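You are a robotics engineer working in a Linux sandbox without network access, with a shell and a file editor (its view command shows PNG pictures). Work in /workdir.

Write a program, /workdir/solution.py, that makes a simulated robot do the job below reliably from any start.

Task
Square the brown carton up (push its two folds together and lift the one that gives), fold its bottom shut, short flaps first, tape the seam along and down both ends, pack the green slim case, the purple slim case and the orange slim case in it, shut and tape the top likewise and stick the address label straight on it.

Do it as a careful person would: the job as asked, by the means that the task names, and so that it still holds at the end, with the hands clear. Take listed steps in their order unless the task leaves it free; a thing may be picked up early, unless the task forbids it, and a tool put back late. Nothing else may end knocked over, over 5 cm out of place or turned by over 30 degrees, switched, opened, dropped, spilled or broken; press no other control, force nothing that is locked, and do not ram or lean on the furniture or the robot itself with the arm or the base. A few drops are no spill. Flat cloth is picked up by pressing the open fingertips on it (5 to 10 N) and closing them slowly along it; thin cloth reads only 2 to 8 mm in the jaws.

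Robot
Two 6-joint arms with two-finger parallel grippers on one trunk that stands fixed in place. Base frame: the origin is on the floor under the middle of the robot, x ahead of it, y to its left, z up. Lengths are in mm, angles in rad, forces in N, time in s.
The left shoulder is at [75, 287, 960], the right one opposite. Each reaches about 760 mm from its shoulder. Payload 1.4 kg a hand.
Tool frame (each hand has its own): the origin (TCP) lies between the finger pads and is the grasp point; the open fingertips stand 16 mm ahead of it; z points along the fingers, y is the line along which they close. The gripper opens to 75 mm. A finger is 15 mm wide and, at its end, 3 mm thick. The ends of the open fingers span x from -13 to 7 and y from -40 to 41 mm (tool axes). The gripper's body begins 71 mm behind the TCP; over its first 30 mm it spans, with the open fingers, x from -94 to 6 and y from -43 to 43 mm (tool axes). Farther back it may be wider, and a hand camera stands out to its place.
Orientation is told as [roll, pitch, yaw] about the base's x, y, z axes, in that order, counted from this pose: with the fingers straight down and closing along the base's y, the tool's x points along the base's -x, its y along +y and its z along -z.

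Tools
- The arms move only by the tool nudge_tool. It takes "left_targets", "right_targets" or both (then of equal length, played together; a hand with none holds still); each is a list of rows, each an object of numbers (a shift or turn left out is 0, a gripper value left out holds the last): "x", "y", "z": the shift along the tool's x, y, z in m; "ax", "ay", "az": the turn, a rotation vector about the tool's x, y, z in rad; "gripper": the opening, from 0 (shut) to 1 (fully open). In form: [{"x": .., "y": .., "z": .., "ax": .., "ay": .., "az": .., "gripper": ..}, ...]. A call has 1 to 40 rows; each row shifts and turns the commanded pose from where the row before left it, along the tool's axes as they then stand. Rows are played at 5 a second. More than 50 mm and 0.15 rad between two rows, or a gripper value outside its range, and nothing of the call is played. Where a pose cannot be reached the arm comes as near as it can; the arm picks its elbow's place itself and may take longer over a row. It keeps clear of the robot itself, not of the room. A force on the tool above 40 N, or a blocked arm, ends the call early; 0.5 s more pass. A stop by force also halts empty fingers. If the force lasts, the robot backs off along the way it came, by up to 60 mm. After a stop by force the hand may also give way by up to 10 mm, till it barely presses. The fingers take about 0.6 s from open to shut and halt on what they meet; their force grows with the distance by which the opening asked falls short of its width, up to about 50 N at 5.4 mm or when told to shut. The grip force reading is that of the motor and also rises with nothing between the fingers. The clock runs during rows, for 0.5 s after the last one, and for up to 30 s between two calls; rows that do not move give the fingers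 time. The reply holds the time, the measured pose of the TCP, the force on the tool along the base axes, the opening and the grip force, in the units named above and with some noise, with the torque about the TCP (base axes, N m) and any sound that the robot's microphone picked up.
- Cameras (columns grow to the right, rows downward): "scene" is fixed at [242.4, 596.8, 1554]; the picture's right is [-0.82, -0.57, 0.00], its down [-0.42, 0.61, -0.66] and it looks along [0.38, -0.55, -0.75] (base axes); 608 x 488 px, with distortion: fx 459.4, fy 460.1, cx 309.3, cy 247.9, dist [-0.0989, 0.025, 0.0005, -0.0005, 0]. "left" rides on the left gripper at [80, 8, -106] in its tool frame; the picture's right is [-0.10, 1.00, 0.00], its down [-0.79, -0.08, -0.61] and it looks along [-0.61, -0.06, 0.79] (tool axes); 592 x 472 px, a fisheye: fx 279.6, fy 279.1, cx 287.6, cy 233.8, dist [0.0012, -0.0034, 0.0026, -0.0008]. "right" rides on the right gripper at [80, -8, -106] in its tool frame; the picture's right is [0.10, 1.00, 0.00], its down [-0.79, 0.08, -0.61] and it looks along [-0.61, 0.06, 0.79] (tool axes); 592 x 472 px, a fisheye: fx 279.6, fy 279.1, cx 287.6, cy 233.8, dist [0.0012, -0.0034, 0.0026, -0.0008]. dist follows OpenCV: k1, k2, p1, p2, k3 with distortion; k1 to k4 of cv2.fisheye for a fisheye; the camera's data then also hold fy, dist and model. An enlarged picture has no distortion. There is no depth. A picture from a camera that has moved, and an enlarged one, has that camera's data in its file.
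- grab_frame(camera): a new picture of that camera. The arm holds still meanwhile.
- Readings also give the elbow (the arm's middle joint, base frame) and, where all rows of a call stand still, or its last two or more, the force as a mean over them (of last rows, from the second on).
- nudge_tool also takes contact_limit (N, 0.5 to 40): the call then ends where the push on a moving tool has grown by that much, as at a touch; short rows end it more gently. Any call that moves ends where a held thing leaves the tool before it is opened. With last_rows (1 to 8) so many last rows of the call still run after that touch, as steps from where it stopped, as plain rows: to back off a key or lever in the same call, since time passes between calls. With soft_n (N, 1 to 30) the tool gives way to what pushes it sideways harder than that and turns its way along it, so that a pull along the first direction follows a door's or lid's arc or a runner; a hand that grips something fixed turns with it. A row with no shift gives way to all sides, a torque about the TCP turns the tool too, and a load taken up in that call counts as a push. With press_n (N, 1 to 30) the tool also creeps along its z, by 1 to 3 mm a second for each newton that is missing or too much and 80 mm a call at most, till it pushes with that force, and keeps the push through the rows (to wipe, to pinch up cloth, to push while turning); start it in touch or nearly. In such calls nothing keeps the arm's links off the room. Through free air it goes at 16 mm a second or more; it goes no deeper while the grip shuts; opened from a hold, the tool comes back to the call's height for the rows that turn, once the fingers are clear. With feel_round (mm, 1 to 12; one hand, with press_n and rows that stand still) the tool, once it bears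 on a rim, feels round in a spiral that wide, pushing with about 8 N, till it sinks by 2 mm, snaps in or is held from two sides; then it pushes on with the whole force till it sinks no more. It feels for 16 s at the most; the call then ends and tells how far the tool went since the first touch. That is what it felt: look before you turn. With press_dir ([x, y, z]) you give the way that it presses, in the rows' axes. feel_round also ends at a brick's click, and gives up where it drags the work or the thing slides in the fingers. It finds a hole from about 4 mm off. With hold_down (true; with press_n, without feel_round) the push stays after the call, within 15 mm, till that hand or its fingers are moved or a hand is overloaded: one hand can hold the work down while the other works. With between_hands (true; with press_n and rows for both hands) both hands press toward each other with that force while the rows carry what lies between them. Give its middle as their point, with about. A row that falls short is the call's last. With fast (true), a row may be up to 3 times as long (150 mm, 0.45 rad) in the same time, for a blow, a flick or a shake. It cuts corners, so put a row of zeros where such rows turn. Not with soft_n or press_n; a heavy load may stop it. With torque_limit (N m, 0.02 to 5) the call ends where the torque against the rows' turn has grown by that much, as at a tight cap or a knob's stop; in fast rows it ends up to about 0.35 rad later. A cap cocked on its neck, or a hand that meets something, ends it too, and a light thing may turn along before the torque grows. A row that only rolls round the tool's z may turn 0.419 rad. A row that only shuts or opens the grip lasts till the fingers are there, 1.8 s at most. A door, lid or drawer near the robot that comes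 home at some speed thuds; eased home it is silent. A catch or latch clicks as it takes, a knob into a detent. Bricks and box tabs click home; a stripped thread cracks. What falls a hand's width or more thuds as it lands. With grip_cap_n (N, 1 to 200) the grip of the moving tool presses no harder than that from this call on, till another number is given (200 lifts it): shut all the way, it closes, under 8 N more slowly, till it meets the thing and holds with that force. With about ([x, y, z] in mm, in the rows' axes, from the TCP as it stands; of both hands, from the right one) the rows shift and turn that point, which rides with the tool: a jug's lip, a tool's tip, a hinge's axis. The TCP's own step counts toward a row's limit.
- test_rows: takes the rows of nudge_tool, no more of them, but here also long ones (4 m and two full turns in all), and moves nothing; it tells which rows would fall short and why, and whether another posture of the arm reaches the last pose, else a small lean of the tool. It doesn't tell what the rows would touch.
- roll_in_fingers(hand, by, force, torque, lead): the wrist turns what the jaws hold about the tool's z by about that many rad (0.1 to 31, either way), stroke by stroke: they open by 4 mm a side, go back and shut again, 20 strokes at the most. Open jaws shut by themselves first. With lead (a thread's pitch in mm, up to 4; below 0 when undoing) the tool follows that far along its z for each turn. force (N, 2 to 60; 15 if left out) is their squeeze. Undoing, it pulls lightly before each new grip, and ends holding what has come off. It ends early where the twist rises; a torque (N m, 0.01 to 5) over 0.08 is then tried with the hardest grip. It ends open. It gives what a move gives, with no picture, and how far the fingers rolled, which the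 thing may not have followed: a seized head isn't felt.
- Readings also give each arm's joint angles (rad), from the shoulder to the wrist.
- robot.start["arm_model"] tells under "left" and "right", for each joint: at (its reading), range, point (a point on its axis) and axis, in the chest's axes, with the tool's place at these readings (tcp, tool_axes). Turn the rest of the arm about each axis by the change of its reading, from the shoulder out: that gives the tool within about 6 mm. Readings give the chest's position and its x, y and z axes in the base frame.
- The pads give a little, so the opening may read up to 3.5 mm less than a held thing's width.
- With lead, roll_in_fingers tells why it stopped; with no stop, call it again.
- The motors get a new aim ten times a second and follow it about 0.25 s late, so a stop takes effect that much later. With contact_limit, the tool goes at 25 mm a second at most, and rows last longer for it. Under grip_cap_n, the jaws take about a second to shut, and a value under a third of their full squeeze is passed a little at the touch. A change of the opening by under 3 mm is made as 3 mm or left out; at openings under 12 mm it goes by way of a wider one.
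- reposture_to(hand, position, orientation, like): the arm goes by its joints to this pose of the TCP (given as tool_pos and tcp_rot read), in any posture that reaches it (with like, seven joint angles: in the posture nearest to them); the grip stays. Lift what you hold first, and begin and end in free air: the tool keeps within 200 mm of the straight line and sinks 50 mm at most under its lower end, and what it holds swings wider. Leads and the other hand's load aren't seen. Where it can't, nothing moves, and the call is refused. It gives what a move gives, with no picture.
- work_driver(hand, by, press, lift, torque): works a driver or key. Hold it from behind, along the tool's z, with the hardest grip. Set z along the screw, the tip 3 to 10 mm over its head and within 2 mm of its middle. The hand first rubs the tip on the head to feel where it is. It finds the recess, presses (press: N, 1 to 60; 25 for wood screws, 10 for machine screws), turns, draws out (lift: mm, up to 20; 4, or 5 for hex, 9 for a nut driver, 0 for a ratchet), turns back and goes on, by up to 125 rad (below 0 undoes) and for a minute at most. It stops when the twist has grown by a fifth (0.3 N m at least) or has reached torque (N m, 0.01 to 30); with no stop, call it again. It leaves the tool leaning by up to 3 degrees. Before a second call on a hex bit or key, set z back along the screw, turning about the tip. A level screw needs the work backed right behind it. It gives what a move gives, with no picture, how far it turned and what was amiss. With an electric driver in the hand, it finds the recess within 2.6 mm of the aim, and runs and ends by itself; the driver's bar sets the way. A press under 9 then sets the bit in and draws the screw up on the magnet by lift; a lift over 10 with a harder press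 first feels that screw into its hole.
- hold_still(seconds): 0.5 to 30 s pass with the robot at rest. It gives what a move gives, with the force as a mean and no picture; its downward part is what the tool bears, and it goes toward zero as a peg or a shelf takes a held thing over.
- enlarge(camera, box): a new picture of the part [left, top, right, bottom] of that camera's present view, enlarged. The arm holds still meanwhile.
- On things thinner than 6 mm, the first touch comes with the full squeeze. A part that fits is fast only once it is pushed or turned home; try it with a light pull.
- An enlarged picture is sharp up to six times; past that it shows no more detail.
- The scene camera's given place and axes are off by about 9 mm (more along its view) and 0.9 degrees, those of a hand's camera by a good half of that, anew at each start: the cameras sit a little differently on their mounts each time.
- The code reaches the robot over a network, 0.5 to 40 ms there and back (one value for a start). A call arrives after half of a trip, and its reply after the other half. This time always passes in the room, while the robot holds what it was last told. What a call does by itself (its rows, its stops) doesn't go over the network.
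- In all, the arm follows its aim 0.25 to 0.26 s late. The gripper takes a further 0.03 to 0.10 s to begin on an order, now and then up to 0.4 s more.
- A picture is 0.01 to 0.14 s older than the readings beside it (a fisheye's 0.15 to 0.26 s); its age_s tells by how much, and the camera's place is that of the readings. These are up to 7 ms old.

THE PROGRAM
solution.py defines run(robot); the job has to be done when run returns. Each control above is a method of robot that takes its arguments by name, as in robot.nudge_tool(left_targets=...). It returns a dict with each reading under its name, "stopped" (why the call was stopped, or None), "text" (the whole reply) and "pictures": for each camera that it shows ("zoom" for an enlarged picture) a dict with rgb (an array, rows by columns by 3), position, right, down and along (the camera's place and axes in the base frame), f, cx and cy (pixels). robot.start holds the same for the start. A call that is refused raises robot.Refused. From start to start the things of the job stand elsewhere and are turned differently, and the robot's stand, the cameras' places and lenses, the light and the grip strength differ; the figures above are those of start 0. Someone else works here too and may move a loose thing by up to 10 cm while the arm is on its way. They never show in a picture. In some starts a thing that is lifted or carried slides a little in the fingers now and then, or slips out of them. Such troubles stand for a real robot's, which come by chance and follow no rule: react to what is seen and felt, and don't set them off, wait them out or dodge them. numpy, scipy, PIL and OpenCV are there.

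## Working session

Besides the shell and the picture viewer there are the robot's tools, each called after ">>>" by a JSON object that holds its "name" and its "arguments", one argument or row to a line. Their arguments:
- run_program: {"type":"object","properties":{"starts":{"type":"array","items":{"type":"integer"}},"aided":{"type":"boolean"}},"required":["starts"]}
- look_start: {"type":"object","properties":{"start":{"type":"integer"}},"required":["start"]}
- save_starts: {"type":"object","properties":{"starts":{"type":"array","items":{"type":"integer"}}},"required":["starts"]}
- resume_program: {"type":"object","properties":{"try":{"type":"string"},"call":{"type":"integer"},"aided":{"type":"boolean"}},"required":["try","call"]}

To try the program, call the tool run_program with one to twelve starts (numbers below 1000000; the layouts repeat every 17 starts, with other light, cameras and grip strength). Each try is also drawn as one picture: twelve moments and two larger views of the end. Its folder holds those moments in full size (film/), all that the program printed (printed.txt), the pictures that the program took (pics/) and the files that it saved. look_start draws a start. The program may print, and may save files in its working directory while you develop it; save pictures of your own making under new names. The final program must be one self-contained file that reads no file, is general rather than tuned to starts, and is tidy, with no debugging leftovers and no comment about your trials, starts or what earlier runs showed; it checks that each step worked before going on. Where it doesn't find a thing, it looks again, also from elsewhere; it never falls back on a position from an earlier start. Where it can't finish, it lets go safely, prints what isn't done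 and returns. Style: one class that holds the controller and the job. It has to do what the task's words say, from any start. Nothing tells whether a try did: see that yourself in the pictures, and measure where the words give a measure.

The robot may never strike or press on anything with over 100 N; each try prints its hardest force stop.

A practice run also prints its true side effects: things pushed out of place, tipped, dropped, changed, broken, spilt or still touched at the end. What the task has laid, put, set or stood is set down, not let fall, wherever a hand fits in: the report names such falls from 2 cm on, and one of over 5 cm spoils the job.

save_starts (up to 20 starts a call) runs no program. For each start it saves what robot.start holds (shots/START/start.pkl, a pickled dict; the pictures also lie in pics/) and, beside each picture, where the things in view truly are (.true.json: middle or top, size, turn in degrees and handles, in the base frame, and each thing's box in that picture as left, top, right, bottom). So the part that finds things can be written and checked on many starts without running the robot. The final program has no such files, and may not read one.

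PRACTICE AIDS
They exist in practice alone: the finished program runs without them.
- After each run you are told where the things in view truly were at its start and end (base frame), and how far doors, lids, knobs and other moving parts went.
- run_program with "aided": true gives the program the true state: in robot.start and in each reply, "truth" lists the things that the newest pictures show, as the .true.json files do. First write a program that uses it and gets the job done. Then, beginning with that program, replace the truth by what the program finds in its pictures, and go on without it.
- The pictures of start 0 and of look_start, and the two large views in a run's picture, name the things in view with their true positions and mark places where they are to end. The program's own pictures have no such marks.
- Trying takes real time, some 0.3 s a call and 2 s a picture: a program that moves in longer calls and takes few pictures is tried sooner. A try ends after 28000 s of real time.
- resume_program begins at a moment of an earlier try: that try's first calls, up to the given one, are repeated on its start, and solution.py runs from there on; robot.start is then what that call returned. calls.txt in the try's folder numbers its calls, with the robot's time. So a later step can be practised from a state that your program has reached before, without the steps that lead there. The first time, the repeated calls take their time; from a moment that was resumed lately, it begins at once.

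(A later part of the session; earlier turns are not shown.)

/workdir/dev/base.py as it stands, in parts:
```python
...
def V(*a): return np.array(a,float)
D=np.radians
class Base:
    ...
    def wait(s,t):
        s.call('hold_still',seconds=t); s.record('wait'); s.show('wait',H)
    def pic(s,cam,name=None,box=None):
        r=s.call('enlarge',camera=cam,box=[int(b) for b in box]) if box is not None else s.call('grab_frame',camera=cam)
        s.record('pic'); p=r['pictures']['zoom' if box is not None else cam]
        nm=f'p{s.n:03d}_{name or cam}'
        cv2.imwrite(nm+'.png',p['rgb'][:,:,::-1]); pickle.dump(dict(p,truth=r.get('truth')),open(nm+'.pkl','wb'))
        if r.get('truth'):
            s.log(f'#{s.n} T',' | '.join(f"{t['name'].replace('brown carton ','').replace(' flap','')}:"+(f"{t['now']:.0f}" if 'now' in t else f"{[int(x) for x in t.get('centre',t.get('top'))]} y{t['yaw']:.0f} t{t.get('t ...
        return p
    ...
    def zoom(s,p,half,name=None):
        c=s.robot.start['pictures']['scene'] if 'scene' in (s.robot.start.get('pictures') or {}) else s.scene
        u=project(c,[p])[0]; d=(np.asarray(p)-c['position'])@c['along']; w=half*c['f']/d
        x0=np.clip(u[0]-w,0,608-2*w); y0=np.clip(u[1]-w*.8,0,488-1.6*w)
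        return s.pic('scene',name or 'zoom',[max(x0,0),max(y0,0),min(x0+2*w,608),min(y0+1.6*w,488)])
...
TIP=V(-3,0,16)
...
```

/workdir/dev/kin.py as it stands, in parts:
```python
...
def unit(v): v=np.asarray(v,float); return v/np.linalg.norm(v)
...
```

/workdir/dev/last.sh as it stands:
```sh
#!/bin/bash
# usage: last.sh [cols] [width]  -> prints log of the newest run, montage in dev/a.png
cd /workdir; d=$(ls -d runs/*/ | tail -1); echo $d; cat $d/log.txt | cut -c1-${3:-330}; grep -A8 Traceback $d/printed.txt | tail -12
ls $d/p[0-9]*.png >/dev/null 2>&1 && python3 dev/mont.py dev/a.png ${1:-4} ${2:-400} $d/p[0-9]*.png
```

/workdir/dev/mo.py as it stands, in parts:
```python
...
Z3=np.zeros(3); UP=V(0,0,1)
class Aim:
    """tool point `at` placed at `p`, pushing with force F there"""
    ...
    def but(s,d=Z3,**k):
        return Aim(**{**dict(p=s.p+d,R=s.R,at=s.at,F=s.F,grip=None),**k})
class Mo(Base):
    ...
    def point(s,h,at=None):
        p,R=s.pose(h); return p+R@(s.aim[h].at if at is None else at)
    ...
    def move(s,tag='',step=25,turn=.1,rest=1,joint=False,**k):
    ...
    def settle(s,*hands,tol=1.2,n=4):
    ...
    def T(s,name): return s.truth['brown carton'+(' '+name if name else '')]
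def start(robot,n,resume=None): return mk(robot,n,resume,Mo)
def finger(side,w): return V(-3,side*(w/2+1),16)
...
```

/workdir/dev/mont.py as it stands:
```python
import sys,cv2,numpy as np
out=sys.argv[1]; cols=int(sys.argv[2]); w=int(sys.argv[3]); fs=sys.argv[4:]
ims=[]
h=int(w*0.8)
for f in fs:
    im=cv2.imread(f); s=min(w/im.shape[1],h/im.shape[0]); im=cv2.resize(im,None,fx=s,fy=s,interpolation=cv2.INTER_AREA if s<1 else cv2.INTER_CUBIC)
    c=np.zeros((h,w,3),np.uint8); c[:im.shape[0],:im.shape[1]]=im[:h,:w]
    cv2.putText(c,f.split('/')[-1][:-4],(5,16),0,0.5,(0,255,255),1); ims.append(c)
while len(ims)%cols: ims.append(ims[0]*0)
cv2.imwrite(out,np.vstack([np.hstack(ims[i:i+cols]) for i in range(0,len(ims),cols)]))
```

View /workdir/dev/a.png

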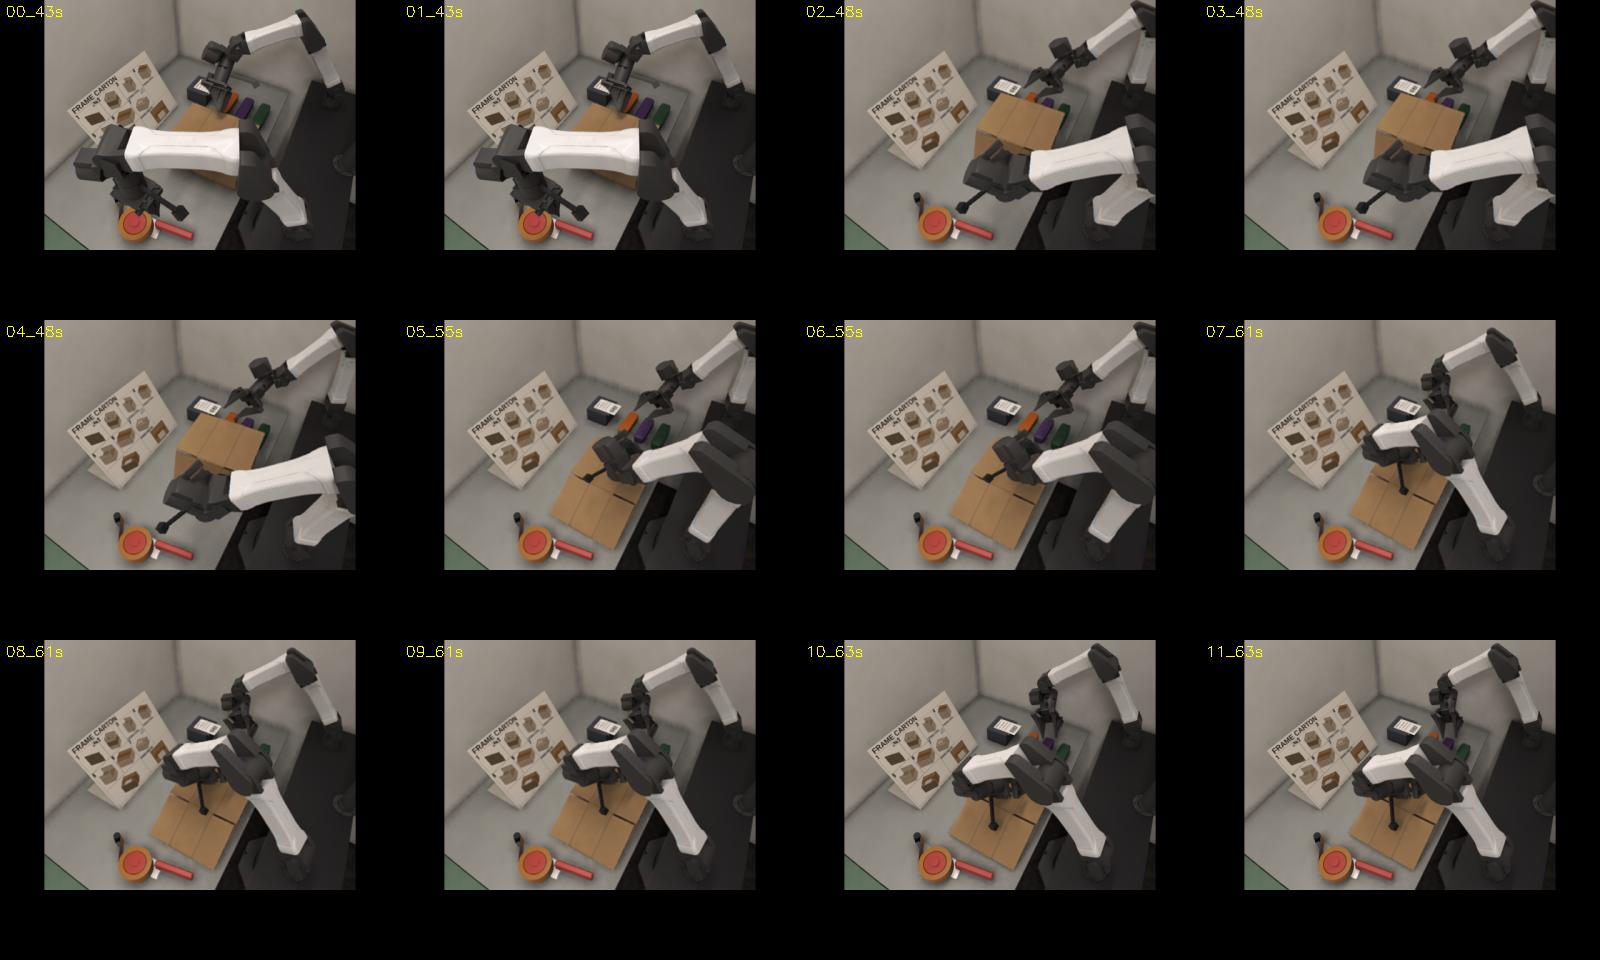

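```bash
cd /workdir
cat > solution.py <<'E'
import sys; sys.path.insert(0,'/workdir/dev')
from mo import *
def run(robot):
    b=start(robot,4); b.keep=lambda n:'left wall' in n or n=='brown carton'
    RL=Rx(D(-32))@R0; RR=Rx(D(30))@R0; f=finger(-1,50)
    A=V(435,345,742); C=V(435,-45,750)
    b.move(left=Aim(A+V(0,25,60),RL,TIP,grip=0),right=Aim(C+V(0,-15,50),RR,f,grip=50))
    b.move(left=Aim(A+V(0,15,0),RL,TIP,(0,0,-3)),right=Aim(C+V(0,-5,-9),RR,f,(0,0,-3)),step=10)
    t=b.point('right'); zl=b.point('left')[2]
    b.move(right=Aim(t+V(0,0,7.5),RR,f),step=2); b.settle('right',n=3,tol=1)
    C=b.point('right')
    b.move('touch',left=Aim(V(435,C[1]+390,zl),RL,TIP,(0,-3,-2)),step=4)
    b.move('squeeze',left=b.aim['left'].but(F=(0,-17,-4)),right=b.aim['right'].but(F=(0,17,0)))
    C=b.point('right'); B=V(435,C[1]+170,t[2]+2)
    def both(th,ro,F,w,tl,tr,dy=0):
        a=B+V(0,dy,0)+220*V(0,np.cos(D(ro)),np.sin(D(ro))); c=B+V(0,dy,0)+170*V(0,-np.cos(D(th-ro)),np.sin(D(th-ro))); u=unit(c-a)*F
        return dict(left=Aim(a,Rx(D(-tl))@R0,TIP,u+V(0,0,-3*(ro==0))),right=Aim(c,Rx(D(tr))@R0,finger(-1,w),-u+V(0,0,-2*(ro==th)),grip=w))
    def seq(*L): return {h:[both(*l)[h] for l in L] for h in H}
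    b.move('arc',**seq((8,0,16,50,32,30),(15,0,11,50,32,30),(20,0,8,50,32,30)),step=7); b.pic('right')
    b.move('rock',**seq((24,10,6,50,40,35),(28,28,6,50,45,45)),step=7); b.pic('right'); b.pic('left')
    b.move('close',**seq((32,32,5,25,45,45),(36,36,5,0,45,45)),step=4); b.pic('right')
    b.move('up',**seq((50,50,3.5,0,50,50,10),(70,70,3,0,50,55,25),(90,90,2.5,0,50,60,40)),step=10); b.pic('right'); b.pic('left')
    b.move('over',**seq((110,110,2,0,45,62,40),(127,127,2,0,40,65,40)),step=10); b.pic('right')
    b.move('back',**seq((110,110,0,0,45,65,40),(90,90,0,0,45,65,40),(80,80,0,0,45,65,40)),step=10); b.pic('right')
    b.move('off',left=b.aim['left'].but(V(0,120,30)),right=b.aim['right'].but(V(0,-50,80),F=Z3)); b.wait(2); b.zoom(V(435,100,820),260)
E
```

```text
(no output)
```

>>> {"name": "run_program", "arguments": {
  "starts": [4],
  "aided": true
}}

```text
start 4: the program ran to its end; ended at 39 s after 24 calls; force stops 0; side effects: none; picture: runs/029_start4/film.png
truly, at the start (base frame, mm): brown carton middle [435.0, 235.0, 742.0], turned -90.0 degrees; green slim case middle [317.0, -175.0, 759.0], turned -90.0 degrees; brown carton inside top [390.0, 235.0, 828.0], turned -90.0 degrees; purple slim case middle [401.0, -175.0, 759.0], turned -90.0 degrees; orange slim case middle [485.0, -175.0, 759.0], turned -90.0 degrees; address label middle [605.0, -180.0, 815.0], turned -90.0 degrees; brown carton right bottom flap middle [345.0, 40.0, 745.0], turned to -0.0 degrees (shut 90.0, open 0.0); brown carton back bottom flap middle [341.0, 65.0, 752.0], turned to 0.0 degrees (shut 90.0, open 0.0); brown carton back wall middle [435.0, 65.0, 752.0], turned to 178.0 degrees (shut 90.0, open 0.0); brown carton front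 bottom flap middle [341.0, 235.0, 742.0], turned to 0.0 degrees (shut 90.0, open 0.0); brown carton left bottom flap middle [345.0, 260.0, 749.0], turned to 0.0 degrees (shut 90.0, open 0.0); brown carton back top flap middle [529.0, 65.0, 752.0], turned to 0.0 degrees (shut 90.0, open 0.0); brown carton left wall middle [435.0, 260.0, 749.0], turned to 2.0 degrees (shut 90.0, open 0.0); label feeder middle [631.0, -180.0, 777.0], turned -90.0 degrees; brown carton front top flap middle [529.0, 235.0, 742.0], turned to 0.0 degrees (shut 90.0, open 0.0); brown carton left top flap middle [525.0, 260.0, 749.0], turned to 0.0 degrees (shut 90.0, open 0.0)
truly, at the end (base frame, mm): brown carton middle [500.0, 182.0, 742.0], turned -102.0 degrees; green slim case middle [317.0, -175.0, 759.0], turned -90.0 degrees; brown carton inside top [456.0, 192.0, 828.0], turned -102.0 degrees; purple slim case middle [401.0, -175.0, 759.0], turned -90.0 degrees; orange slim case middle [494.0, -186.0, 759.0], turned -94.0 degrees; address label middle [605.0, -180.0, 815.0], turned -90.0 degrees; brown carton right wall middle [459.0, -9.0, 745.0], turned to 2.0 degrees (shut 90.0, open 0.0); brown carton back wall middle [465.0, 16.0, 752.0], turned to 178.0 degrees (shut 90.0, open 0.0); brown carton right top flap middle [547.0, -27.0, 745.0], turned to 0.3 degrees (shut 90.0, open 0.0); brown carton right bottom flap middle [371.0, 10.0, 745.0], turned to 0.0 degrees (shut 90.0, open 0.0); brown carton back top flap middle [556.0, -4.0, 752.0], turned to -0.3 degrees (shut 90.0, open 0.0); brown carton back bottom flap middle [373.0, 36.0, 751.0], turned to 0.3 degrees (shut 90.0, open 0.0); label feeder middle [631.0, -180.0, 777.0], turned -90.0 degrees; brown carton left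 wall middle [505.0, 207.0, 749.0], turned to 2.0 degrees (shut 90.0, open 0.0); red tape gun middle [469.0, 484.0, 769.0], turned 10.0 degrees; brown carton left bottom flap middle [417.0, 226.0, 749.0], turned to 0.1 degrees (shut 90.0, open 0.0)
truly, parts that move: brown carton right bottom flap turns from 90 (shut) to 0 (open) degrees: -0 at the start, -0 to 0.6 on the way, 0 at the end; brown carton back bottom flap turns from 90 (shut) to 0 (open) degrees: 0 at the start, 0 to 0.3 on the way, 0.3 at the end; brown carton back wall turns from 90 (shut) to 0 (open) degrees: 178 at the start, 168.3 to 178 on the way, 178 at the end; brown carton front bottom flap turns from 90 (shut) to 0 (open) degrees: 0 at the start, 0 to 0 on the way, 0 at the end; brown carton left bottom flap turns from 90 (shut) to 0 (open) degrees: 0 at the start, 0 to 0.1 on the way, 0.1 at the end; brown carton back top flap turns from 90 (shut) to 0 (open) degrees: 0 at the start, -0.3 to 1.1 on the way, -0.3 at the end; brown carton left wall turns from 90 (shut) to 0 (open) degrees: 2 at the start, 2 to 11.7 on the way, 2 at the end; brown carton front top flap turns from 90 (shut) to 0 (open) degrees: 0 at the start, 0 to 0 on the way, 0 at the end
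```

```bash
cd /workdir; dev/last.sh 5 320
```

```text
runs/029_start4/
#1 t=4.0 l p[436.7 370.5 804. ] e[1.7 0.5 2. ] r[ 0.5 -0.4 0.1] F[-5 -2 1] g0.0
#1 t=4.0 r p[437.4 -59.3 802.5] e[2.4 0.7 2.5] r[ 0.2 -1.1 0.4] F[-5 -1 1] g50.0
#2 t=6.2 l p[437.2 363.2 743. ] e[2.2 3.2 1. ] r[ 0.5 -0.2 0.1] F[0 4 6] g0.0
#2 t=6.2 r p[432.8 -58.3 741.1] e[-2.2 -8.3 0.1] r[-1.4 0.3 -0.3] F[-2 -4 8] g50.0
#3 t=8.1 r p[430. -60.4 743. ] e[-2.8 -2.1 -5.6] r[-0.5 0.7 0.3] F[ 6 2 -2] g50.0
#4 t=9.1 settle r p[431.7 -58.5 749.2] e[-1.1 -0.2 0.6] r[0.1 0.1 0.1] F[ 6 2 -2] g50.0
#5 t=10.0 settle r p[432.1 -58.7 748. ] e[-0.7 -0.4 -0.6] r[0.1 0. 0. ] F[-3 -1 1] g50.0
#6 t=12.4 touch l p[438.1 333.9 744.5] e[3.1 2.6 1.6] r[ 0.2 -0.5 0.4] F[5 7 2] g0.0
#7 t=14.1 squeeze l p[436.7 326.1 744.9] e[ 1.7 -5.2 1.9] r[-0.9 -0.2 0.2] F[ 5 18 3] g0.0
#7 t=14.1 squeeze r p[433.2 -50.8 750. ] e[0.4 7.4 1.4] r[ 1. -0.5 0.1] F[ -2 -15  0] g51.1
#8 t=16.7 arc l p[437. 333. 744.4] e[ 2. -6.2 1.4] r[-0.8 0.1 -0.5] F[-1 5 2] g0.0
#8 t=16.7 arc r p[430.8 -45.4 790.5] e[ -4.2 -4.8 -10.7] r[-0.6 1.4 -0.3] F[ 0 -9 -4] g50.7
#9 T brown carton:[434, 224, 744] y-90 t1 | left wall:12
#10 t=21.0 rock l p[436.5 323.3 835.9] e[ 1.5  9.8 -10.5] r[ 2.5 -0.3 -0.7] F[ 0 8 -1] g0.0
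#10 t=21.0 rock r p[438.3 -50.2 751. ] e[3.3 0.7 7.9] r[-0.4 -1.3 0.3] F[-2 -6 7] g50.3
#11 T brown carton:[435, 220, 798] y-88 t17 | left wall:11
#12 T brown carton:[435, 220, 798] y-88 t17 | left wall:11
#13 t=23.5 close l p[434.5 301.2 863.9] e[-0.5 4. -8.5] r[ 0.5 0.6 -0.1] F[5 7 0] g0.0
#13 t=23.5 close r p[438.5 -41.4 757.8] e[ 3.5 9.4 14.7] r[ 2.9 -1.4 1.1] F[ 0 -2 5] g0.0
#14 T brown carton:[432, 200, 818] y-88 t21 | left wall:9
#15 t=28.1 up l p[474. 237.6 968.4] e[39. 78.4 5.3] r[ 11.4 -12.3  5.5] F[ 3 26 14] g0.0
#15 t=28.1 up r p[446.5 -31.5 773.9] e[ 11.5 -20.7 30.8] r[ 3.6 1.4 -1.8] F[ -1 -19 13] g0.0
#16 T brown carton:[459, 157, 899] y-94 t35 | left wall:2
#17 T brown carton:[459, 157, 899] y-94 t35 | left wall:2
#18 t=30.5 over l p[548.2 213.8 979.1] e[113.2 187.  60.3] r[ 12.2 -28.3 10.6] F[3 1 2] g0.0
#18 t=30.5 over r p[455.3 -44.2 780.2] e[ 20.3 -33.3 37.1] r[ 1.6 1.6 -3. ] F[ 0 -1 0] g0.0
     >> stopped in row 9 (left hand): the arm was blocked; the commanded pose is now the measured one
#19 T brown carton:[511, 132, 904] y-108 t37 | left wall:2
#20 t=34.9 back l p[543.3 214.2 976. ] e[108.3 16.8 16.2] r[ 17.1 -26.1 12.6] F[1 2 1] g0.0
#20 t=34.9 back r p[456. -41.5 782.9] e[ 21. -30.6 39.8] r[ 4.  0.7 -2.7] F[-2 -3 1] g0.0
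     >> stopped in row 19 (left hand): the arm was blocked (hand on something outside); the commanded pose is now the measured one
#21 T brown carton:[508, 132, 903] y-107 t36 | left wall:2
#22 t=36.7 off l p[ 540.7 327.8 1002. ] e[-2.7 -6.4 -4. ] r[-0.4 0.9 -0.8] F[-7 -3 -4] g0.0
#22 t=36.7 off r p[453.2 -87.7 856. ] e[-2.8 3.8 -6.9] r[-1.2 0.5 -0.1] F[ 0 2 -3] g0.0
     >> heard: thud
#23 t=39.2 wait l p[ 539.8 327.4 1002.2] e[-3.5 -6.8 -3.8] r[-0.6 1.1 -1. ] F[-6 -2 -2] g0.0
#23 t=39.2 wait r p[452.4 -87.9 856.4] e[-3.6 3.6 -6.5] r[-1.2 0.6 0. ] F[ 0 1 -2] g0.0
#24 T brown carton:[500, 182, 742] y-102 t0 | left wall:2
```

View /workdir/dev/a.png

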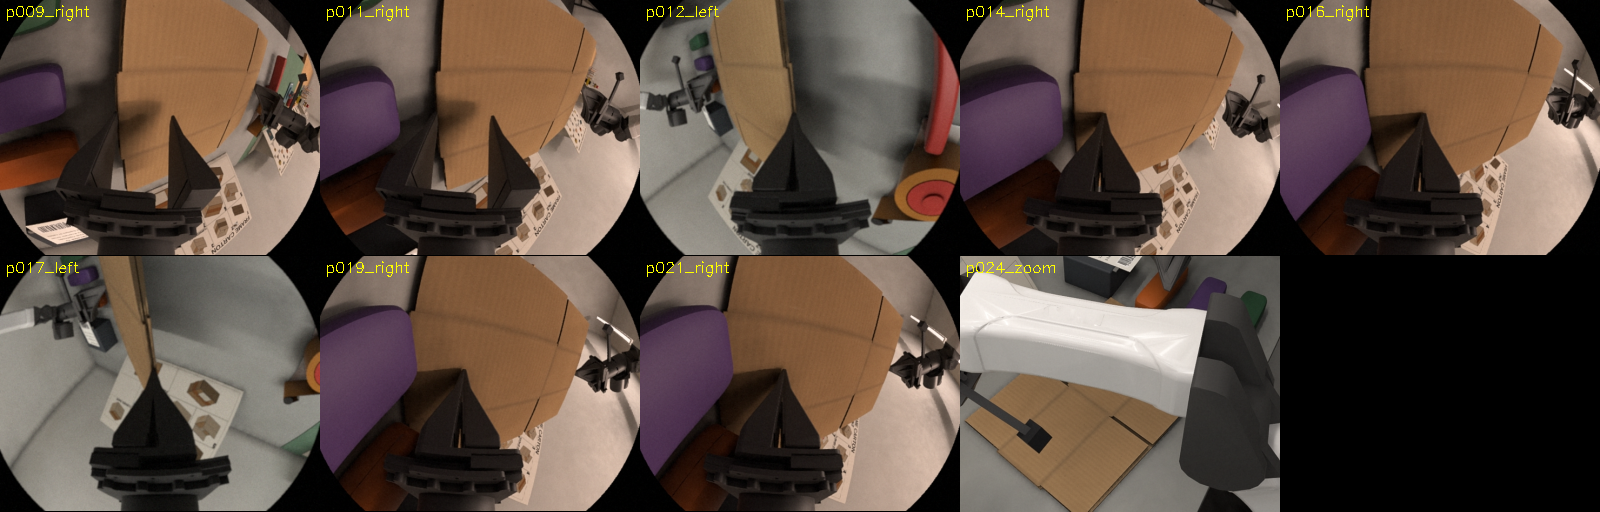

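```bash
cd /workdir; cut -c1-170 runs/026_start4/log.txt | sed -n '10,40p'; python3 - <<'E'
import sys; sys.path.insert(0,'dev')
from mo import *
for run in ('026_start4','029_start4'):
  for e in pickle.load(open(f'runs/{run}/hist.pkl','rb')):
    if e['tag'] in('squeeze','arc','press','over','rock'):
        out=[]
        for h in H:
            q=q6(e['r'][h+'_joint angles']); qc=ik(h,*e['cmd'][h])[0]; J=jac(h,q)
            out.append(np.round((qc-q)*KP,2))
        print(run,e['n'],e['tag'],*out)
E
```

```text
#8 T brown carton:[435, 226, 742] y-90 t0 | left wall:2
#9 t=15.3 squeeze l p[437.1 325.9 745.1] e[ 2.1 -6.  2.1] r[-1. -0.2 0.2] F[ 6 18 3] g0.0
#9 t=15.3 squeeze r p[433.3 -51.4 752.4] e[-0.  6.4 3.7] r[ 0.9 -0.1 0.1] F[ -6 -16 -1] g51.1
#10 t=18.4 arc l p[437.5 328.7 744.5] e[ 2.5 -3.2 1.5] r[-0.7 -0.4 0.3] F[ 3 10 3] g0.0
#10 t=18.4 arc r p[434.2 -40.3 811.3] e[ 1. -4.9 -7. ] r[-1.3 0.1 -0.5] F[ 2 -8 -1] g50.7
#11 T brown carton:[435, 220, 742] y-89 t0 | left wall:23
#12 t=22.9 arc l p[437.7 329.8 744. ] e[ 2.7 -2.  1.1] r[-0.4 -0.6 0.2] F[2 5 3] g0.0
#12 t=22.9 arc r p[435.3 60.6 907.8] e[ 2.  7.5 20.9] r[ 3.3 -1.  0.5] F[-6 -7 4] g50.0
#13 T brown carton:[436, 219, 743] y-89 t0 | left wall:73
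#14 t=25.3 arc l p[437.6 329.4 744.1] e[ 2.6 -2.4 1.2] r[-0.4 -0.5 0.2] F[-1 5 2] g0.0
#14 t=25.3 arc r p[434. 124.7 915.7] e[ 0.7 17.9 34.7] r[ 5.7 -1.7 1.3] F[-6 -7 5] g49.6
#15 T brown carton:[436, 218, 743] y-89 t1 | left wall:95
#16 t=26.5 press l p[438. 330.6 744.5] e[ 3. -1.3 1.5] r[-0.3 -0.5 0.4] F[ 2 4 -1] g0.0
#16 t=26.5 press r p[434.1 125.9 914. ] e[ 0.8 12. 32.7] r[ 5.1 -0.8 0.8] F[-6 -6 9] g49.6
#17 T brown carton:[437, 218, 743] y-89 t1 | left wall:96
#18 t=29.5 away l p[400.6 479.3 960.1] e[ 0.6 -0.7 0.1] r[ 0.1 0.1 -0.1] F[ 1 -1 -2] g0.0
#19 T brown carton:[437, 218, 742] y-89 t0 | left wall:96
   !! margin right -0.97 [0.87, 1.36, 0.24, 1.28, 1.35, 0.9]
#20 t=33.4 over r p[385.4 194.8 888.2] e[-47.9 -50.5 31.2] r[ 9.2 -2.5 -0.7] F[ 1 -2 14] g49.6
#21 T brown carton:[412, 164, 742] y-89 t0 | left wall:135
   !! margin right -0.87 [0.85, 1.35, 0.24, 1.26, 1.33, 0.89]
#22 t=37.8 back r p[429.3 92.6 929.6] e[-4.  8.8 13.8] r[ 3.2 -0.1 1.7] F[5 5 2] g49.6
#23 T brown carton:[413, 115, 742] y-87 t0 | left wall:124
#24 t=39.2 off r p[435.  31.8 959.2] e[ 1.8 -1.9 -6.6] r[0.1 0.5 0.3] F[ 1 0 -2] g50.0
#25 t=42.7 wait l p[399.7 480.6 962.5] e[-0.3 0.6 2.5] r[ 0.3 0.2 -0.3] F[-1 -2 -2] g0.0
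#25 t=42.7 wait r p[433.8 31.2 959.5] e[ 0.5 -2.6 -6.3] r[-0.1 0.7 0.4] F[ 1 1 -2] g50.0
#26 T brown carton:[413, 115, 742] y-87 t0 | left wall:98
026_start4 9 squeeze [ 6.3  1.1  3.1  0.7 -2.2  0.6] [ 5.1  0.3 -3.8 -1.4 -2.2  0.6]
026_start4 10 arc [ 3.2  0.6  2.1  0.1 -0.9  0.3] [ 3.6 -2.3 -2.5 -0.6 -1.3  0.4]
026_start4 12 arc [ 1.9  0.3  1.8 -0.1 -0.3  0.1] [ 1.8  4.1 -0.6 -0.3  0.1  0.1]
026_start4 14 arc [ 2.3  0.4  1.8 -0.1 -0.5  0.2] [ 1.2  5.4  0.4  0.3  0.7 -0.1]
026_start4 16 press [ 0.8 -0.5  1.2 -0.1 -0.   0. ] [ 1.1  7.2  1.4  0.6  1.2 -0.3]
026_start4 20 over [-0.5 -1.7 -1.3  0.1  0.1 -0.1] [ 1.4 10.3 -3.1  1.2  1.  -0.2]
029_start4 7 squeeze [ 6.4  1.1  3.2  0.7 -2.2  0.6] [ 4.9 -0.1 -3.7 -1.5 -2.2  0.6]
029_start4 8 arc [ 1.8  2.1  0.5  0.5 -0.8  0.1] [ 3.8 -3.1 -3.  -0.6 -0.9  0.4]
029_start4 10 rock [ 3.2 -1.9 -0.3  0.6 -1.1  0.1] [ 1.3  3.   0.4 -0.7 -1.   0.1]
029_start4 18 over [ 0.1  0.  -0.2  0.   0.  -0. ] [-0.1 -0.1 -0.   0.   0.  -0. ]
```

```bash
cd /workdir; cat > solution.py <<'E'
import sys; sys.path.insert(0,'/workdir/dev')
from mo import *
def run(robot):
    b=start(robot,4); b.keep=lambda n:'left wall' in n or n=='brown carton'
    RL=Rx(D(-35))@R0; RR=Rx(D(40))@R0
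    A=V(435,345,742); C=V(435,-45,750)
    b.move(left=Aim(A+V(0,25,60),RL,TIP,grip=0),right=Aim(C+V(0,-15,50),RR,TIP,grip=0))
    b.move(left=Aim(A+V(0,15,0),RL,TIP,(0,0,-3)),right=Aim(C+V(0,-5,-9),RR,TIP,(0,0,-3)),step=10)
    t=b.point('right'); zl=b.point('left')[2]
    b.move(right=Aim(t+V(0,0,6.5),RR,TIP),step=2); b.settle('right',n=3,tol=1)
    C=b.point('right')
    b.move('touch',left=Aim(V(435,C[1]+388,zl),RL,TIP,(0,-3,-2)),step=4)
    b.move('squeeze',left=b.aim['left'].but(F=(0,-17,-4)),right=b.aim['right'].but(F=(0,17,0)))
    C=b.point('right'); A=b.point('left'); B=V(435,(C[1]+170+A[1]-220)/2,t[2]+2)
    def both(th,ro,F,tl,tr,dy=0):
        a=B+V(0,dy,0)+217*V(0,np.cos(D(ro)),np.sin(D(ro))); c=B+V(0,dy,0)+167*V(0,-np.cos(D(th-ro)),np.sin(D(th-ro))); u=unit(c-a)*F
        return dict(left=Aim(a,Rx(D(-tl))@R0,TIP,u+V(0,0,-3*(ro==0))),right=Aim(c,Rx(D(tr))@R0,TIP,-u+V(0,0,-2*(ro==th))))
    def seq(*L): return {h:[both(*l)[h] for l in L] for h in H}
    b.move('arc',**seq((8,0,17,35,40),(15,0,14,35,40),(25,0,10,35,45)),step=7); b.pic('right')
    if b.T('left wall')['now']<15: return
    b.move('arc',**seq((45,0,7,45,50)),step=7); b.pic('right')
    b.move('rock',**seq((48,25,6,55,50,10),(52,52,6,60,50,20)),step=9); b.pic('right'); b.pic('left')
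    b.move('up',**seq((70,70,5,55,55,30),(90,90,4,50,60,40)),step=10); b.pic('right'); b.pic('left')
    b.move('over',**seq((110,110,4,45,62,40),(127,127,4,40,65,40)),step=10); b.pic('right')
    b.move('back',**seq((110,110,1,45,65,40),(90,90,0,45,65,40),(80,80,0,45,65,40)),step=10); b.pic('right')
    b.move('off',left=b.aim['left'].but(V(0,120,30)),right=b.aim['right'].but(V(0,-50,80),F=Z3)); b.wait(2); b.zoom(V(435,100,820),260)
E
```

```text
(no output)
```

>>> {"name": "run_program", "arguments": {
  "starts": [4],
  "aided": true
}}

```text
start 4: the program ran to its end; ended at 18 s after 10 calls; force stops 0; side effects: none; picture: runs/030_start4/film.png
truly, at the start (base frame, mm): brown carton middle [435.0, 235.0, 742.0], turned -90.0 degrees; green slim case middle [317.0, -175.0, 759.0], turned -90.0 degrees; brown carton inside top [390.0, 235.0, 828.0], turned -90.0 degrees; purple slim case middle [401.0, -175.0, 759.0], turned -90.0 degrees; orange slim case middle [485.0, -175.0, 759.0], turned -90.0 degrees; address label middle [605.0, -180.0, 815.0], turned -90.0 degrees; brown carton right bottom flap middle [345.0, 40.0, 745.0], turned to -0.0 degrees (shut 90.0, open 0.0); brown carton back bottom flap middle [341.0, 65.0, 752.0], turned to 0.0 degrees (shut 90.0, open 0.0); brown carton back wall middle [435.0, 65.0, 752.0], turned to 178.0 degrees (shut 90.0, open 0.0); brown carton front bottom flap middle [341.0, 235.0, 742.0], turned to 0.0 degrees (shut 90.0, open 0.0); brown carton left bottom flap middle [345.0, 260.0, 749.0], turned to 0.0 degrees (shut 90.0, open 0.0); brown carton back top flap middle [529.0, 65.0, 752.0], turned to 0.0 degrees (shut 90.0, open 0.0); brown carton left wall middle [435.0,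 260.0, 749.0], turned to 2.0 degrees (shut 90.0, open 0.0); label feeder middle [631.0, -180.0, 777.0], turned -90.0 degrees; brown carton front top flap middle [529.0, 235.0, 742.0], turned to 0.0 degrees (shut 90.0, open 0.0); brown carton left top flap middle [525.0, 260.0, 749.0], turned to 0.0 degrees (shut 90.0, open 0.0)
truly, at the end (base frame, mm): brown carton middle [433.0, 181.0, 742.0], turned -89.0 degrees; green slim case middle [317.0, -176.0, 759.0], turned -90.0 degrees; brown carton inside top [389.0, 180.0, 829.0], turned -89.0 degrees; purple slim case middle [401.0, -177.0, 759.0], turned -90.0 degrees; orange slim case middle [488.0, -174.0, 759.0], turned -91.0 degrees; address label middle [605.0, -180.0, 815.0], turned -90.0 degrees; brown carton left wall middle [433.0, 206.0, 749.0], turned to 2.0 degrees (shut 90.0, open 0.0); brown carton right wall middle [438.0, -14.0, 745.0], turned to 2.0 degrees (shut 90.0, open 0.0); brown carton back wall middle [437.0, 12.0, 752.0], turned to 178.0 degrees (shut 90.0, open 0.0); brown carton left bottom flap middle [343.0, 204.0, 749.0], turned to 0.0 degrees (shut 90.0, open 0.0); brown carton right bottom flap middle [348.0, -16.0, 745.0], turned to 0.0 degrees (shut 90.0, open 0.0); brown carton back bottom flap middle [344.0, 9.0, 752.0], turned to 0.0 degrees (shut 90.0, open 0.0); brown carton left top flap middle [523.0, 209.0, 749.0], turned to 0.0 degrees (shut 90.0, open 0.0); brown carton front bottom flap middle [339.0, 179.0, 742.0], turned to -0.0 degrees (shut 90.0, open 0.0); brown carton right top flap middle [528.0, -11.0, 745.0], turned to 0.0 degrees (shut 90.0, open 0.0); brown carton back top flap middle [531.0, 14.0, 752.0], turned to 0.0 degrees (shut 90.0, open 0.0)
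truly, parts that move: brown carton right bottom flap turns from 90 (shut) to 0 (open) degrees: -0 at the start, -0 to -0 on the way, 0 at the end; brown carton back bottom flap turns from 90 (shut) to 0 (open) degrees: 0 at the start, 0 to 0 on the way, 0 at the end; brown carton back wall turns from 90 (shut) to 0 (open) degrees: 178 at the start, 178 to 178 on the way, 178 at the end; brown carton front bottom flap turns from 90 (shut) to 0 (open) degrees: 0 at the start, 0 to 0 on the way, -0 at the end; brown carton left bottom flap turns from 90 (shut) to 0 (open) degrees: 0 at the start, 0 to 0 on the way, 0 at the end; brown carton back top flap turns from 90 (shut) to 0 (open) degrees: 0 at the start, 0 to 0 on the way, 0 at the end; brown carton left wall turns from 90 (shut) to 0 (open) degrees: 2 at the start, 2 to 2 on the way, 2 at the end; brown carton front top flap turns from 90 (shut) to 0 (open) degrees: 0 at the start, 0 to 0 on the way, -0 at the end
```

```bash
cd /workdir; dev/last.sh 5 320 | tail -n +7
```

```text
#4 t=9.2 settle r p[441.8 -52.3 756.1] e[1.7 0.8 3.5] r[ 0.3 -0.4 0. ] F[-4 -1 2] g0.0
#5 t=10.3 settle r p[443. -52.4 755.8] e[3. 0.6 3.2] r[ 0.4 -0.7 0. ] F[-5 -1 3] g0.0
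#6 t=11.2 settle r p[443.1 -52.8 755.4] e[3. 0.2 2.8] r[ 0.2 -0.7 -0.1] F[-4 0 2] g0.0
#7 t=13.4 touch l p[438. 340. 744.9] e[3. 4.8 1.6] r[ 0.1 -0.5 0.8] F[5 7 2] g0.0
#8 t=15.2 squeeze l p[426.2 268.8 766.3] e[ -8.8 -66.4 23. ] r[-12.4  3.7  0.8] F[0 0 0] g0.0
#8 t=15.2 squeeze r p[434.7 -0.7 787.1] e[-5.4 52.3 34.5] r[10.8 -1.1 4.7] F[-5 -2 1] g0.0
#9 t=18.2 arc l p[422.7 272.8 760.9] e[-12.3 -53.3 12.8] r[-10.1  4.8  1.1] F[ 4 2 -2] g0.0
#9 t=18.2 arc r p[430.2 -10.9 824.8] e[-4.8 31.4 6.2] r[ 5.2 -1.2 3.4] F[ 6 3 -3] g0.0
#10 T brown carton:[433, 181, 742] y-89 t0 | left wall:2
```

View /workdir/dev/a.png

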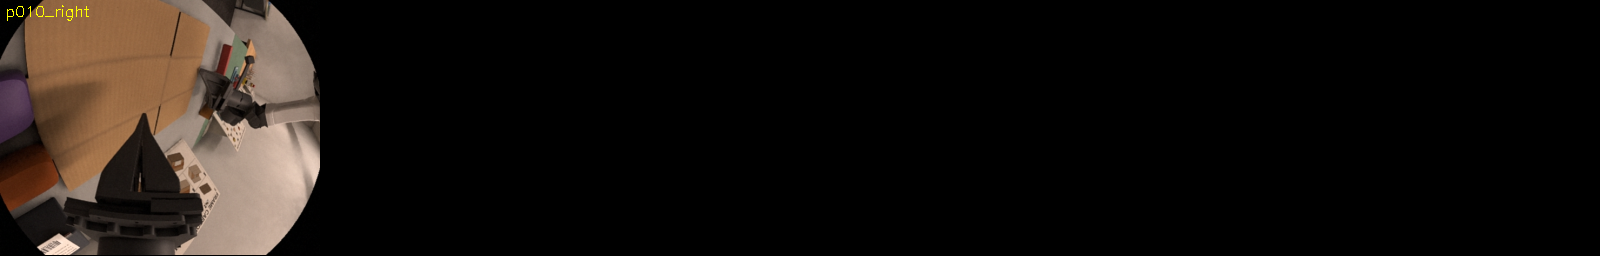

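```bash
cd /workdir
cat > solution.py <<'E'
import sys; sys.path.insert(0,'/workdir/dev')
from mo import *
def run(robot):
    b=start(robot,4); b.keep=lambda n:'left wall' in n or n=='brown carton'
    RL=Rx(D(-35))@R0; RR=Rx(D(30))@R0; f=V(-3,9,16)
    A=V(435,345,742); C=V(435,-45,749)
    b.move(left=Aim(A+V(0,25,60),RL,TIP,grip=0),right=Aim(C+V(0,-8,50),RR,f,grip=14))
    b.move(left=Aim(A+V(0,15,0),RL,TIP,(0,0,-3)),right=Aim(C+V(0,-3,0),RR,f,(0,0,-3)),step=10)
    C=b.point('right'); zl=b.point('left')[2]
    b.move('touch',left=Aim(V(435,C[1]+388,zl),RL,TIP,(0,-3,-3)),step=4)
    b.move('squeeze',left=b.aim['left'].but(F=(0,-17,-4)),right=Aim(C,RR,f,(0,17,-2)))
    C=b.point('right'); A=b.point('left'); B=V(435,(C[1]+170+A[1]-220)/2,C[2]-6)
    def both(th,ro,F,tl,tr,dy=0):
        a=B+V(0,dy,0)+217*V(0,np.cos(D(ro)),np.sin(D(ro))); c=B+V(0,dy,0)+167*V(0,-np.cos(D(th-ro)),np.sin(D(th-ro))); u=unit(c-a)*F
        c[2]=max(c[2],B[2]+6)
        return dict(left=Aim(a,Rx(D(-tl))@R0,TIP,u+V(0,0,-3*(ro==0))),right=Aim(c,Rx(D(tr))@R0,f,-u+V(0,0,-2*(ro==th))))
    def seq(*L): return {h:[both(*l)[h] for l in L] for h in H}
    b.move('arc',**seq((8,0,17,35,30),(15,0,14,35,35),(25,0,10,35,40)),step=7); b.pic('right')
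    if b.T('left wall')['now']<15: return
    b.move('arc',**seq((45,0,7,45,50)),step=7); b.pic('right')
    b.move('rock',**seq((48,25,6,55,50,10),(52,52,6,60,40,20)),step=9); b.pic('right'); b.pic('left')
    b.move('up',**seq((70,70,5,55,45,30),(90,90,4,50,50,40)),step=10); b.pic('right'); b.pic('left')
    b.move('over',**seq((110,110,4,45,55,40),(127,127,4,40,60,40)),step=10); b.pic('right')
    b.move('back',**seq((110,110,1,45,60,40),(90,90,0,45,55,40),(80,80,0,45,50,40)),step=10); b.pic('right')
    b.move('off',left=b.aim['left'].but(V(0,120,30)),right=b.aim['right'].but(V(0,-50,80),F=Z3)); b.wait(2); b.zoom(V(435,100,820),260)
E
```

```text
(no output)
```

>>> {"name": "run_program", "arguments": {
  "starts": [4],
  "aided": true
}}

```text
start 4: the program ran to its end; ended at 13 s after 6 calls; force stops 0; side effects: none; picture: runs/031_start4/film.png
truly, at the start (base frame, mm): brown carton middle [435.0, 235.0, 742.0], turned -90.0 degrees; green slim case middle [317.0, -175.0, 759.0], turned -90.0 degrees; brown carton inside top [390.0, 235.0, 828.0], turned -90.0 degrees; purple slim case middle [401.0, -175.0, 759.0], turned -90.0 degrees; orange slim case middle [485.0, -175.0, 759.0], turned -90.0 degrees; address label middle [605.0, -180.0, 815.0], turned -90.0 degrees; brown carton right bottom flap middle [345.0, 40.0, 745.0], turned to -0.0 degrees (shut 90.0, open 0.0); brown carton back bottom flap middle [341.0, 65.0, 752.0], turned to 0.0 degrees (shut 90.0, open 0.0); brown carton back wall middle [435.0, 65.0, 752.0], turned to 178.0 degrees (shut 90.0, open 0.0); brown carton front bottom flap middle [341.0, 235.0, 742.0], turned to 0.0 degrees (shut 90.0, open 0.0); brown carton left bottom flap middle [345.0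, 260.0, 749.0], turned to 0.0 degrees (shut 90.0, open 0.0); brown carton back top flap middle [529.0, 65.0, 752.0], turned to 0.0 degrees (shut 90.0, open 0.0); brown carton left wall middle [435.0, 260.0, 749.0], turned to 2.0 degrees (shut 90.0, open 0.0); label feeder middle [631.0, -180.0, 777.0], turned -90.0 degrees; brown carton front top flap middle [529.0, 235.0, 742.0], turned to 0.0 degrees (shut 90.0, open 0.0); brown carton left top flap middle [525.0, 260.0, 749.0], turned to 0.0 degrees (shut 90.0, open 0.0)
truly, at the end (base frame, mm): brown carton middle [428.0, 182.0, 742.0], turned -88.0 degrees; green slim case middle [317.0, -176.0, 759.0], turned -90.0 degrees; brown carton inside top [383.0, 180.0, 829.0], turned -88.0 degrees; purple slim case middle [401.0, -181.0, 759.0], turned -90.0 degrees; orange slim case middle [485.0, -175.0, 759.0], turned -90.0 degrees; address label middle [605.0, -180.0, 815.0], turned -90.0 degrees; brown carton back wall middle [432.0, 12.0, 752.0], turned to 178.0 degrees (shut 90.0, open 0.0); brown carton left wall middle [427.0, 207.0, 749.0], turned to 2.0 degrees (shut 90.0, open 0.0); brown carton left bottom flap middle [337.0, 204.0, 749.0], turned to 0.0 degrees (shut 90.0, open 0.0); brown carton right bottom flap middle [343.0, -16.0, 745.0], turned to -0.0 degrees (shut 90.0, open 0.0); brown carton back bottom flap middle [339.0, 9.0, 752.0], turned to 0.0 degrees (shut 90.0, open 0.0); brown carton back top flap middle [526.0, 15.0, 752.0], turned to 0.0 degrees (shut 90.0, open 0.0); brown carton left top flap middle [517.0, 209.0, 749.0], turned to 0.0 degrees (shut 90.0, open 0.0); brown carton front bottom flap middle [334.0, 179.0, 742.0], turned to -0.0 degrees (shut 90.0, open 0.0); brown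 carton front top flap middle [521.0, 184.0, 742.0], turned to 0.1 degrees (shut 90.0, open 0.0); red tape gun middle [469.0, 484.0, 769.0], turned 10.0 degrees
truly, parts that move: brown carton right bottom flap turns from 90 (shut) to 0 (open) degrees: -0 at the start, -0 to -0 on the way, -0 at the end; brown carton back bottom flap turns from 90 (shut) to 0 (open) degrees: 0 at the start, 0 to 0 on the way, 0 at the end; brown carton back wall turns from 90 (shut) to 0 (open) degrees: 178 at the start, 178 to 178 on the way, 178 at the end; brown carton front bottom flap turns from 90 (shut) to 0 (open) degrees: 0 at the start, 0 to 0 on the way, -0 at the end; brown carton left bottom flap turns from 90 (shut) to 0 (open) degrees: 0 at the start, 0 to 0 on the way, 0 at the end; brown carton back top flap turns from 90 (shut) to 0 (open) degrees: 0 at the start, 0 to 0 on the way, 0 at the end; brown carton left wall turns from 90 (shut) to 0 (open) degrees: 2 at the start, 2 to 2 on the way, 2 at the end; brown carton front top flap turns from 90 (shut) to 0 (open) degrees: 0 at the start, 0 to 0.1 on the way, 0.1 at the end
```

```bash
cd /workdir; dev/last.sh 5 320 | tail -n +4
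```

```text
#2 t=6.2 l p[436.2 362.9 743.4] e[1.2 2.9 1.4] r[ 0.5 -0.1 -0.1] F[-3 2 6] g0.0
#2 t=6.2 r p[434.6 -50.5 751.6] e[-0.4 -2.5 2.6] r[-0.7 -0.2 0.1] F[-2 -1 7] g14.1
#3 t=8.2 touch l p[438.4 343.7 744.5] e[3.4 6.2 1.1] r[ 0.6 -0.8 0.6] F[4 8 2] g0.0
#4 t=9.9 squeeze l p[436.9 332.8 745.1] e[ 1.9 -4.7 1.7] r[-0.7 -0.3 0.3] F[ 2 18 3] g0.0
#4 t=9.9 squeeze r p[435.8 -45.1 754.3] e[1.2 5.4 2.7] r[ 0.4 -0.9 0.5] F[ 2 -13  0] g13.3
#5 t=12.9 arc l p[418. 280.4 769.2] e[-17. -55.5 20.9] r[-10.7  6.  1. ] F[-1 -1 0] g0.0
#5 t=12.9 arc r p[431.2  0.9 827.5] e[-3.8 33.4 8.7] r[ 5.7 -1.6 3.1] F[ 6 3 -3] g14.4
#6 T brown carton:[428, 182, 742] y-88 t0 | left wall:2
```

View /workdir/dev/a.png

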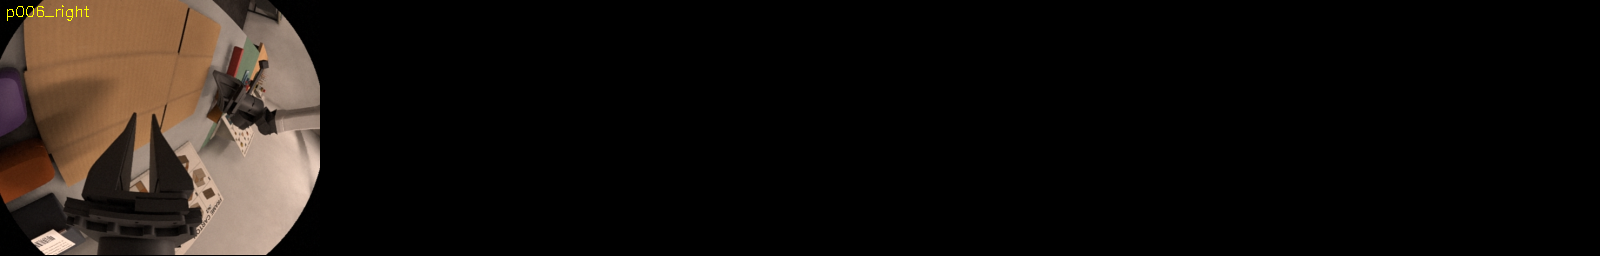

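```bash
cd /workdir; sed -i 's/f=V(-3,9,16)/f=V(-3,6.7,16)/; s/grip=14/grip=9/; s/(0,17,-2)/(0,17,-5)/; s/C=V(435,-45,749)/C=V(435,-45,747)/' solution.py
```

```text
(no output)
```

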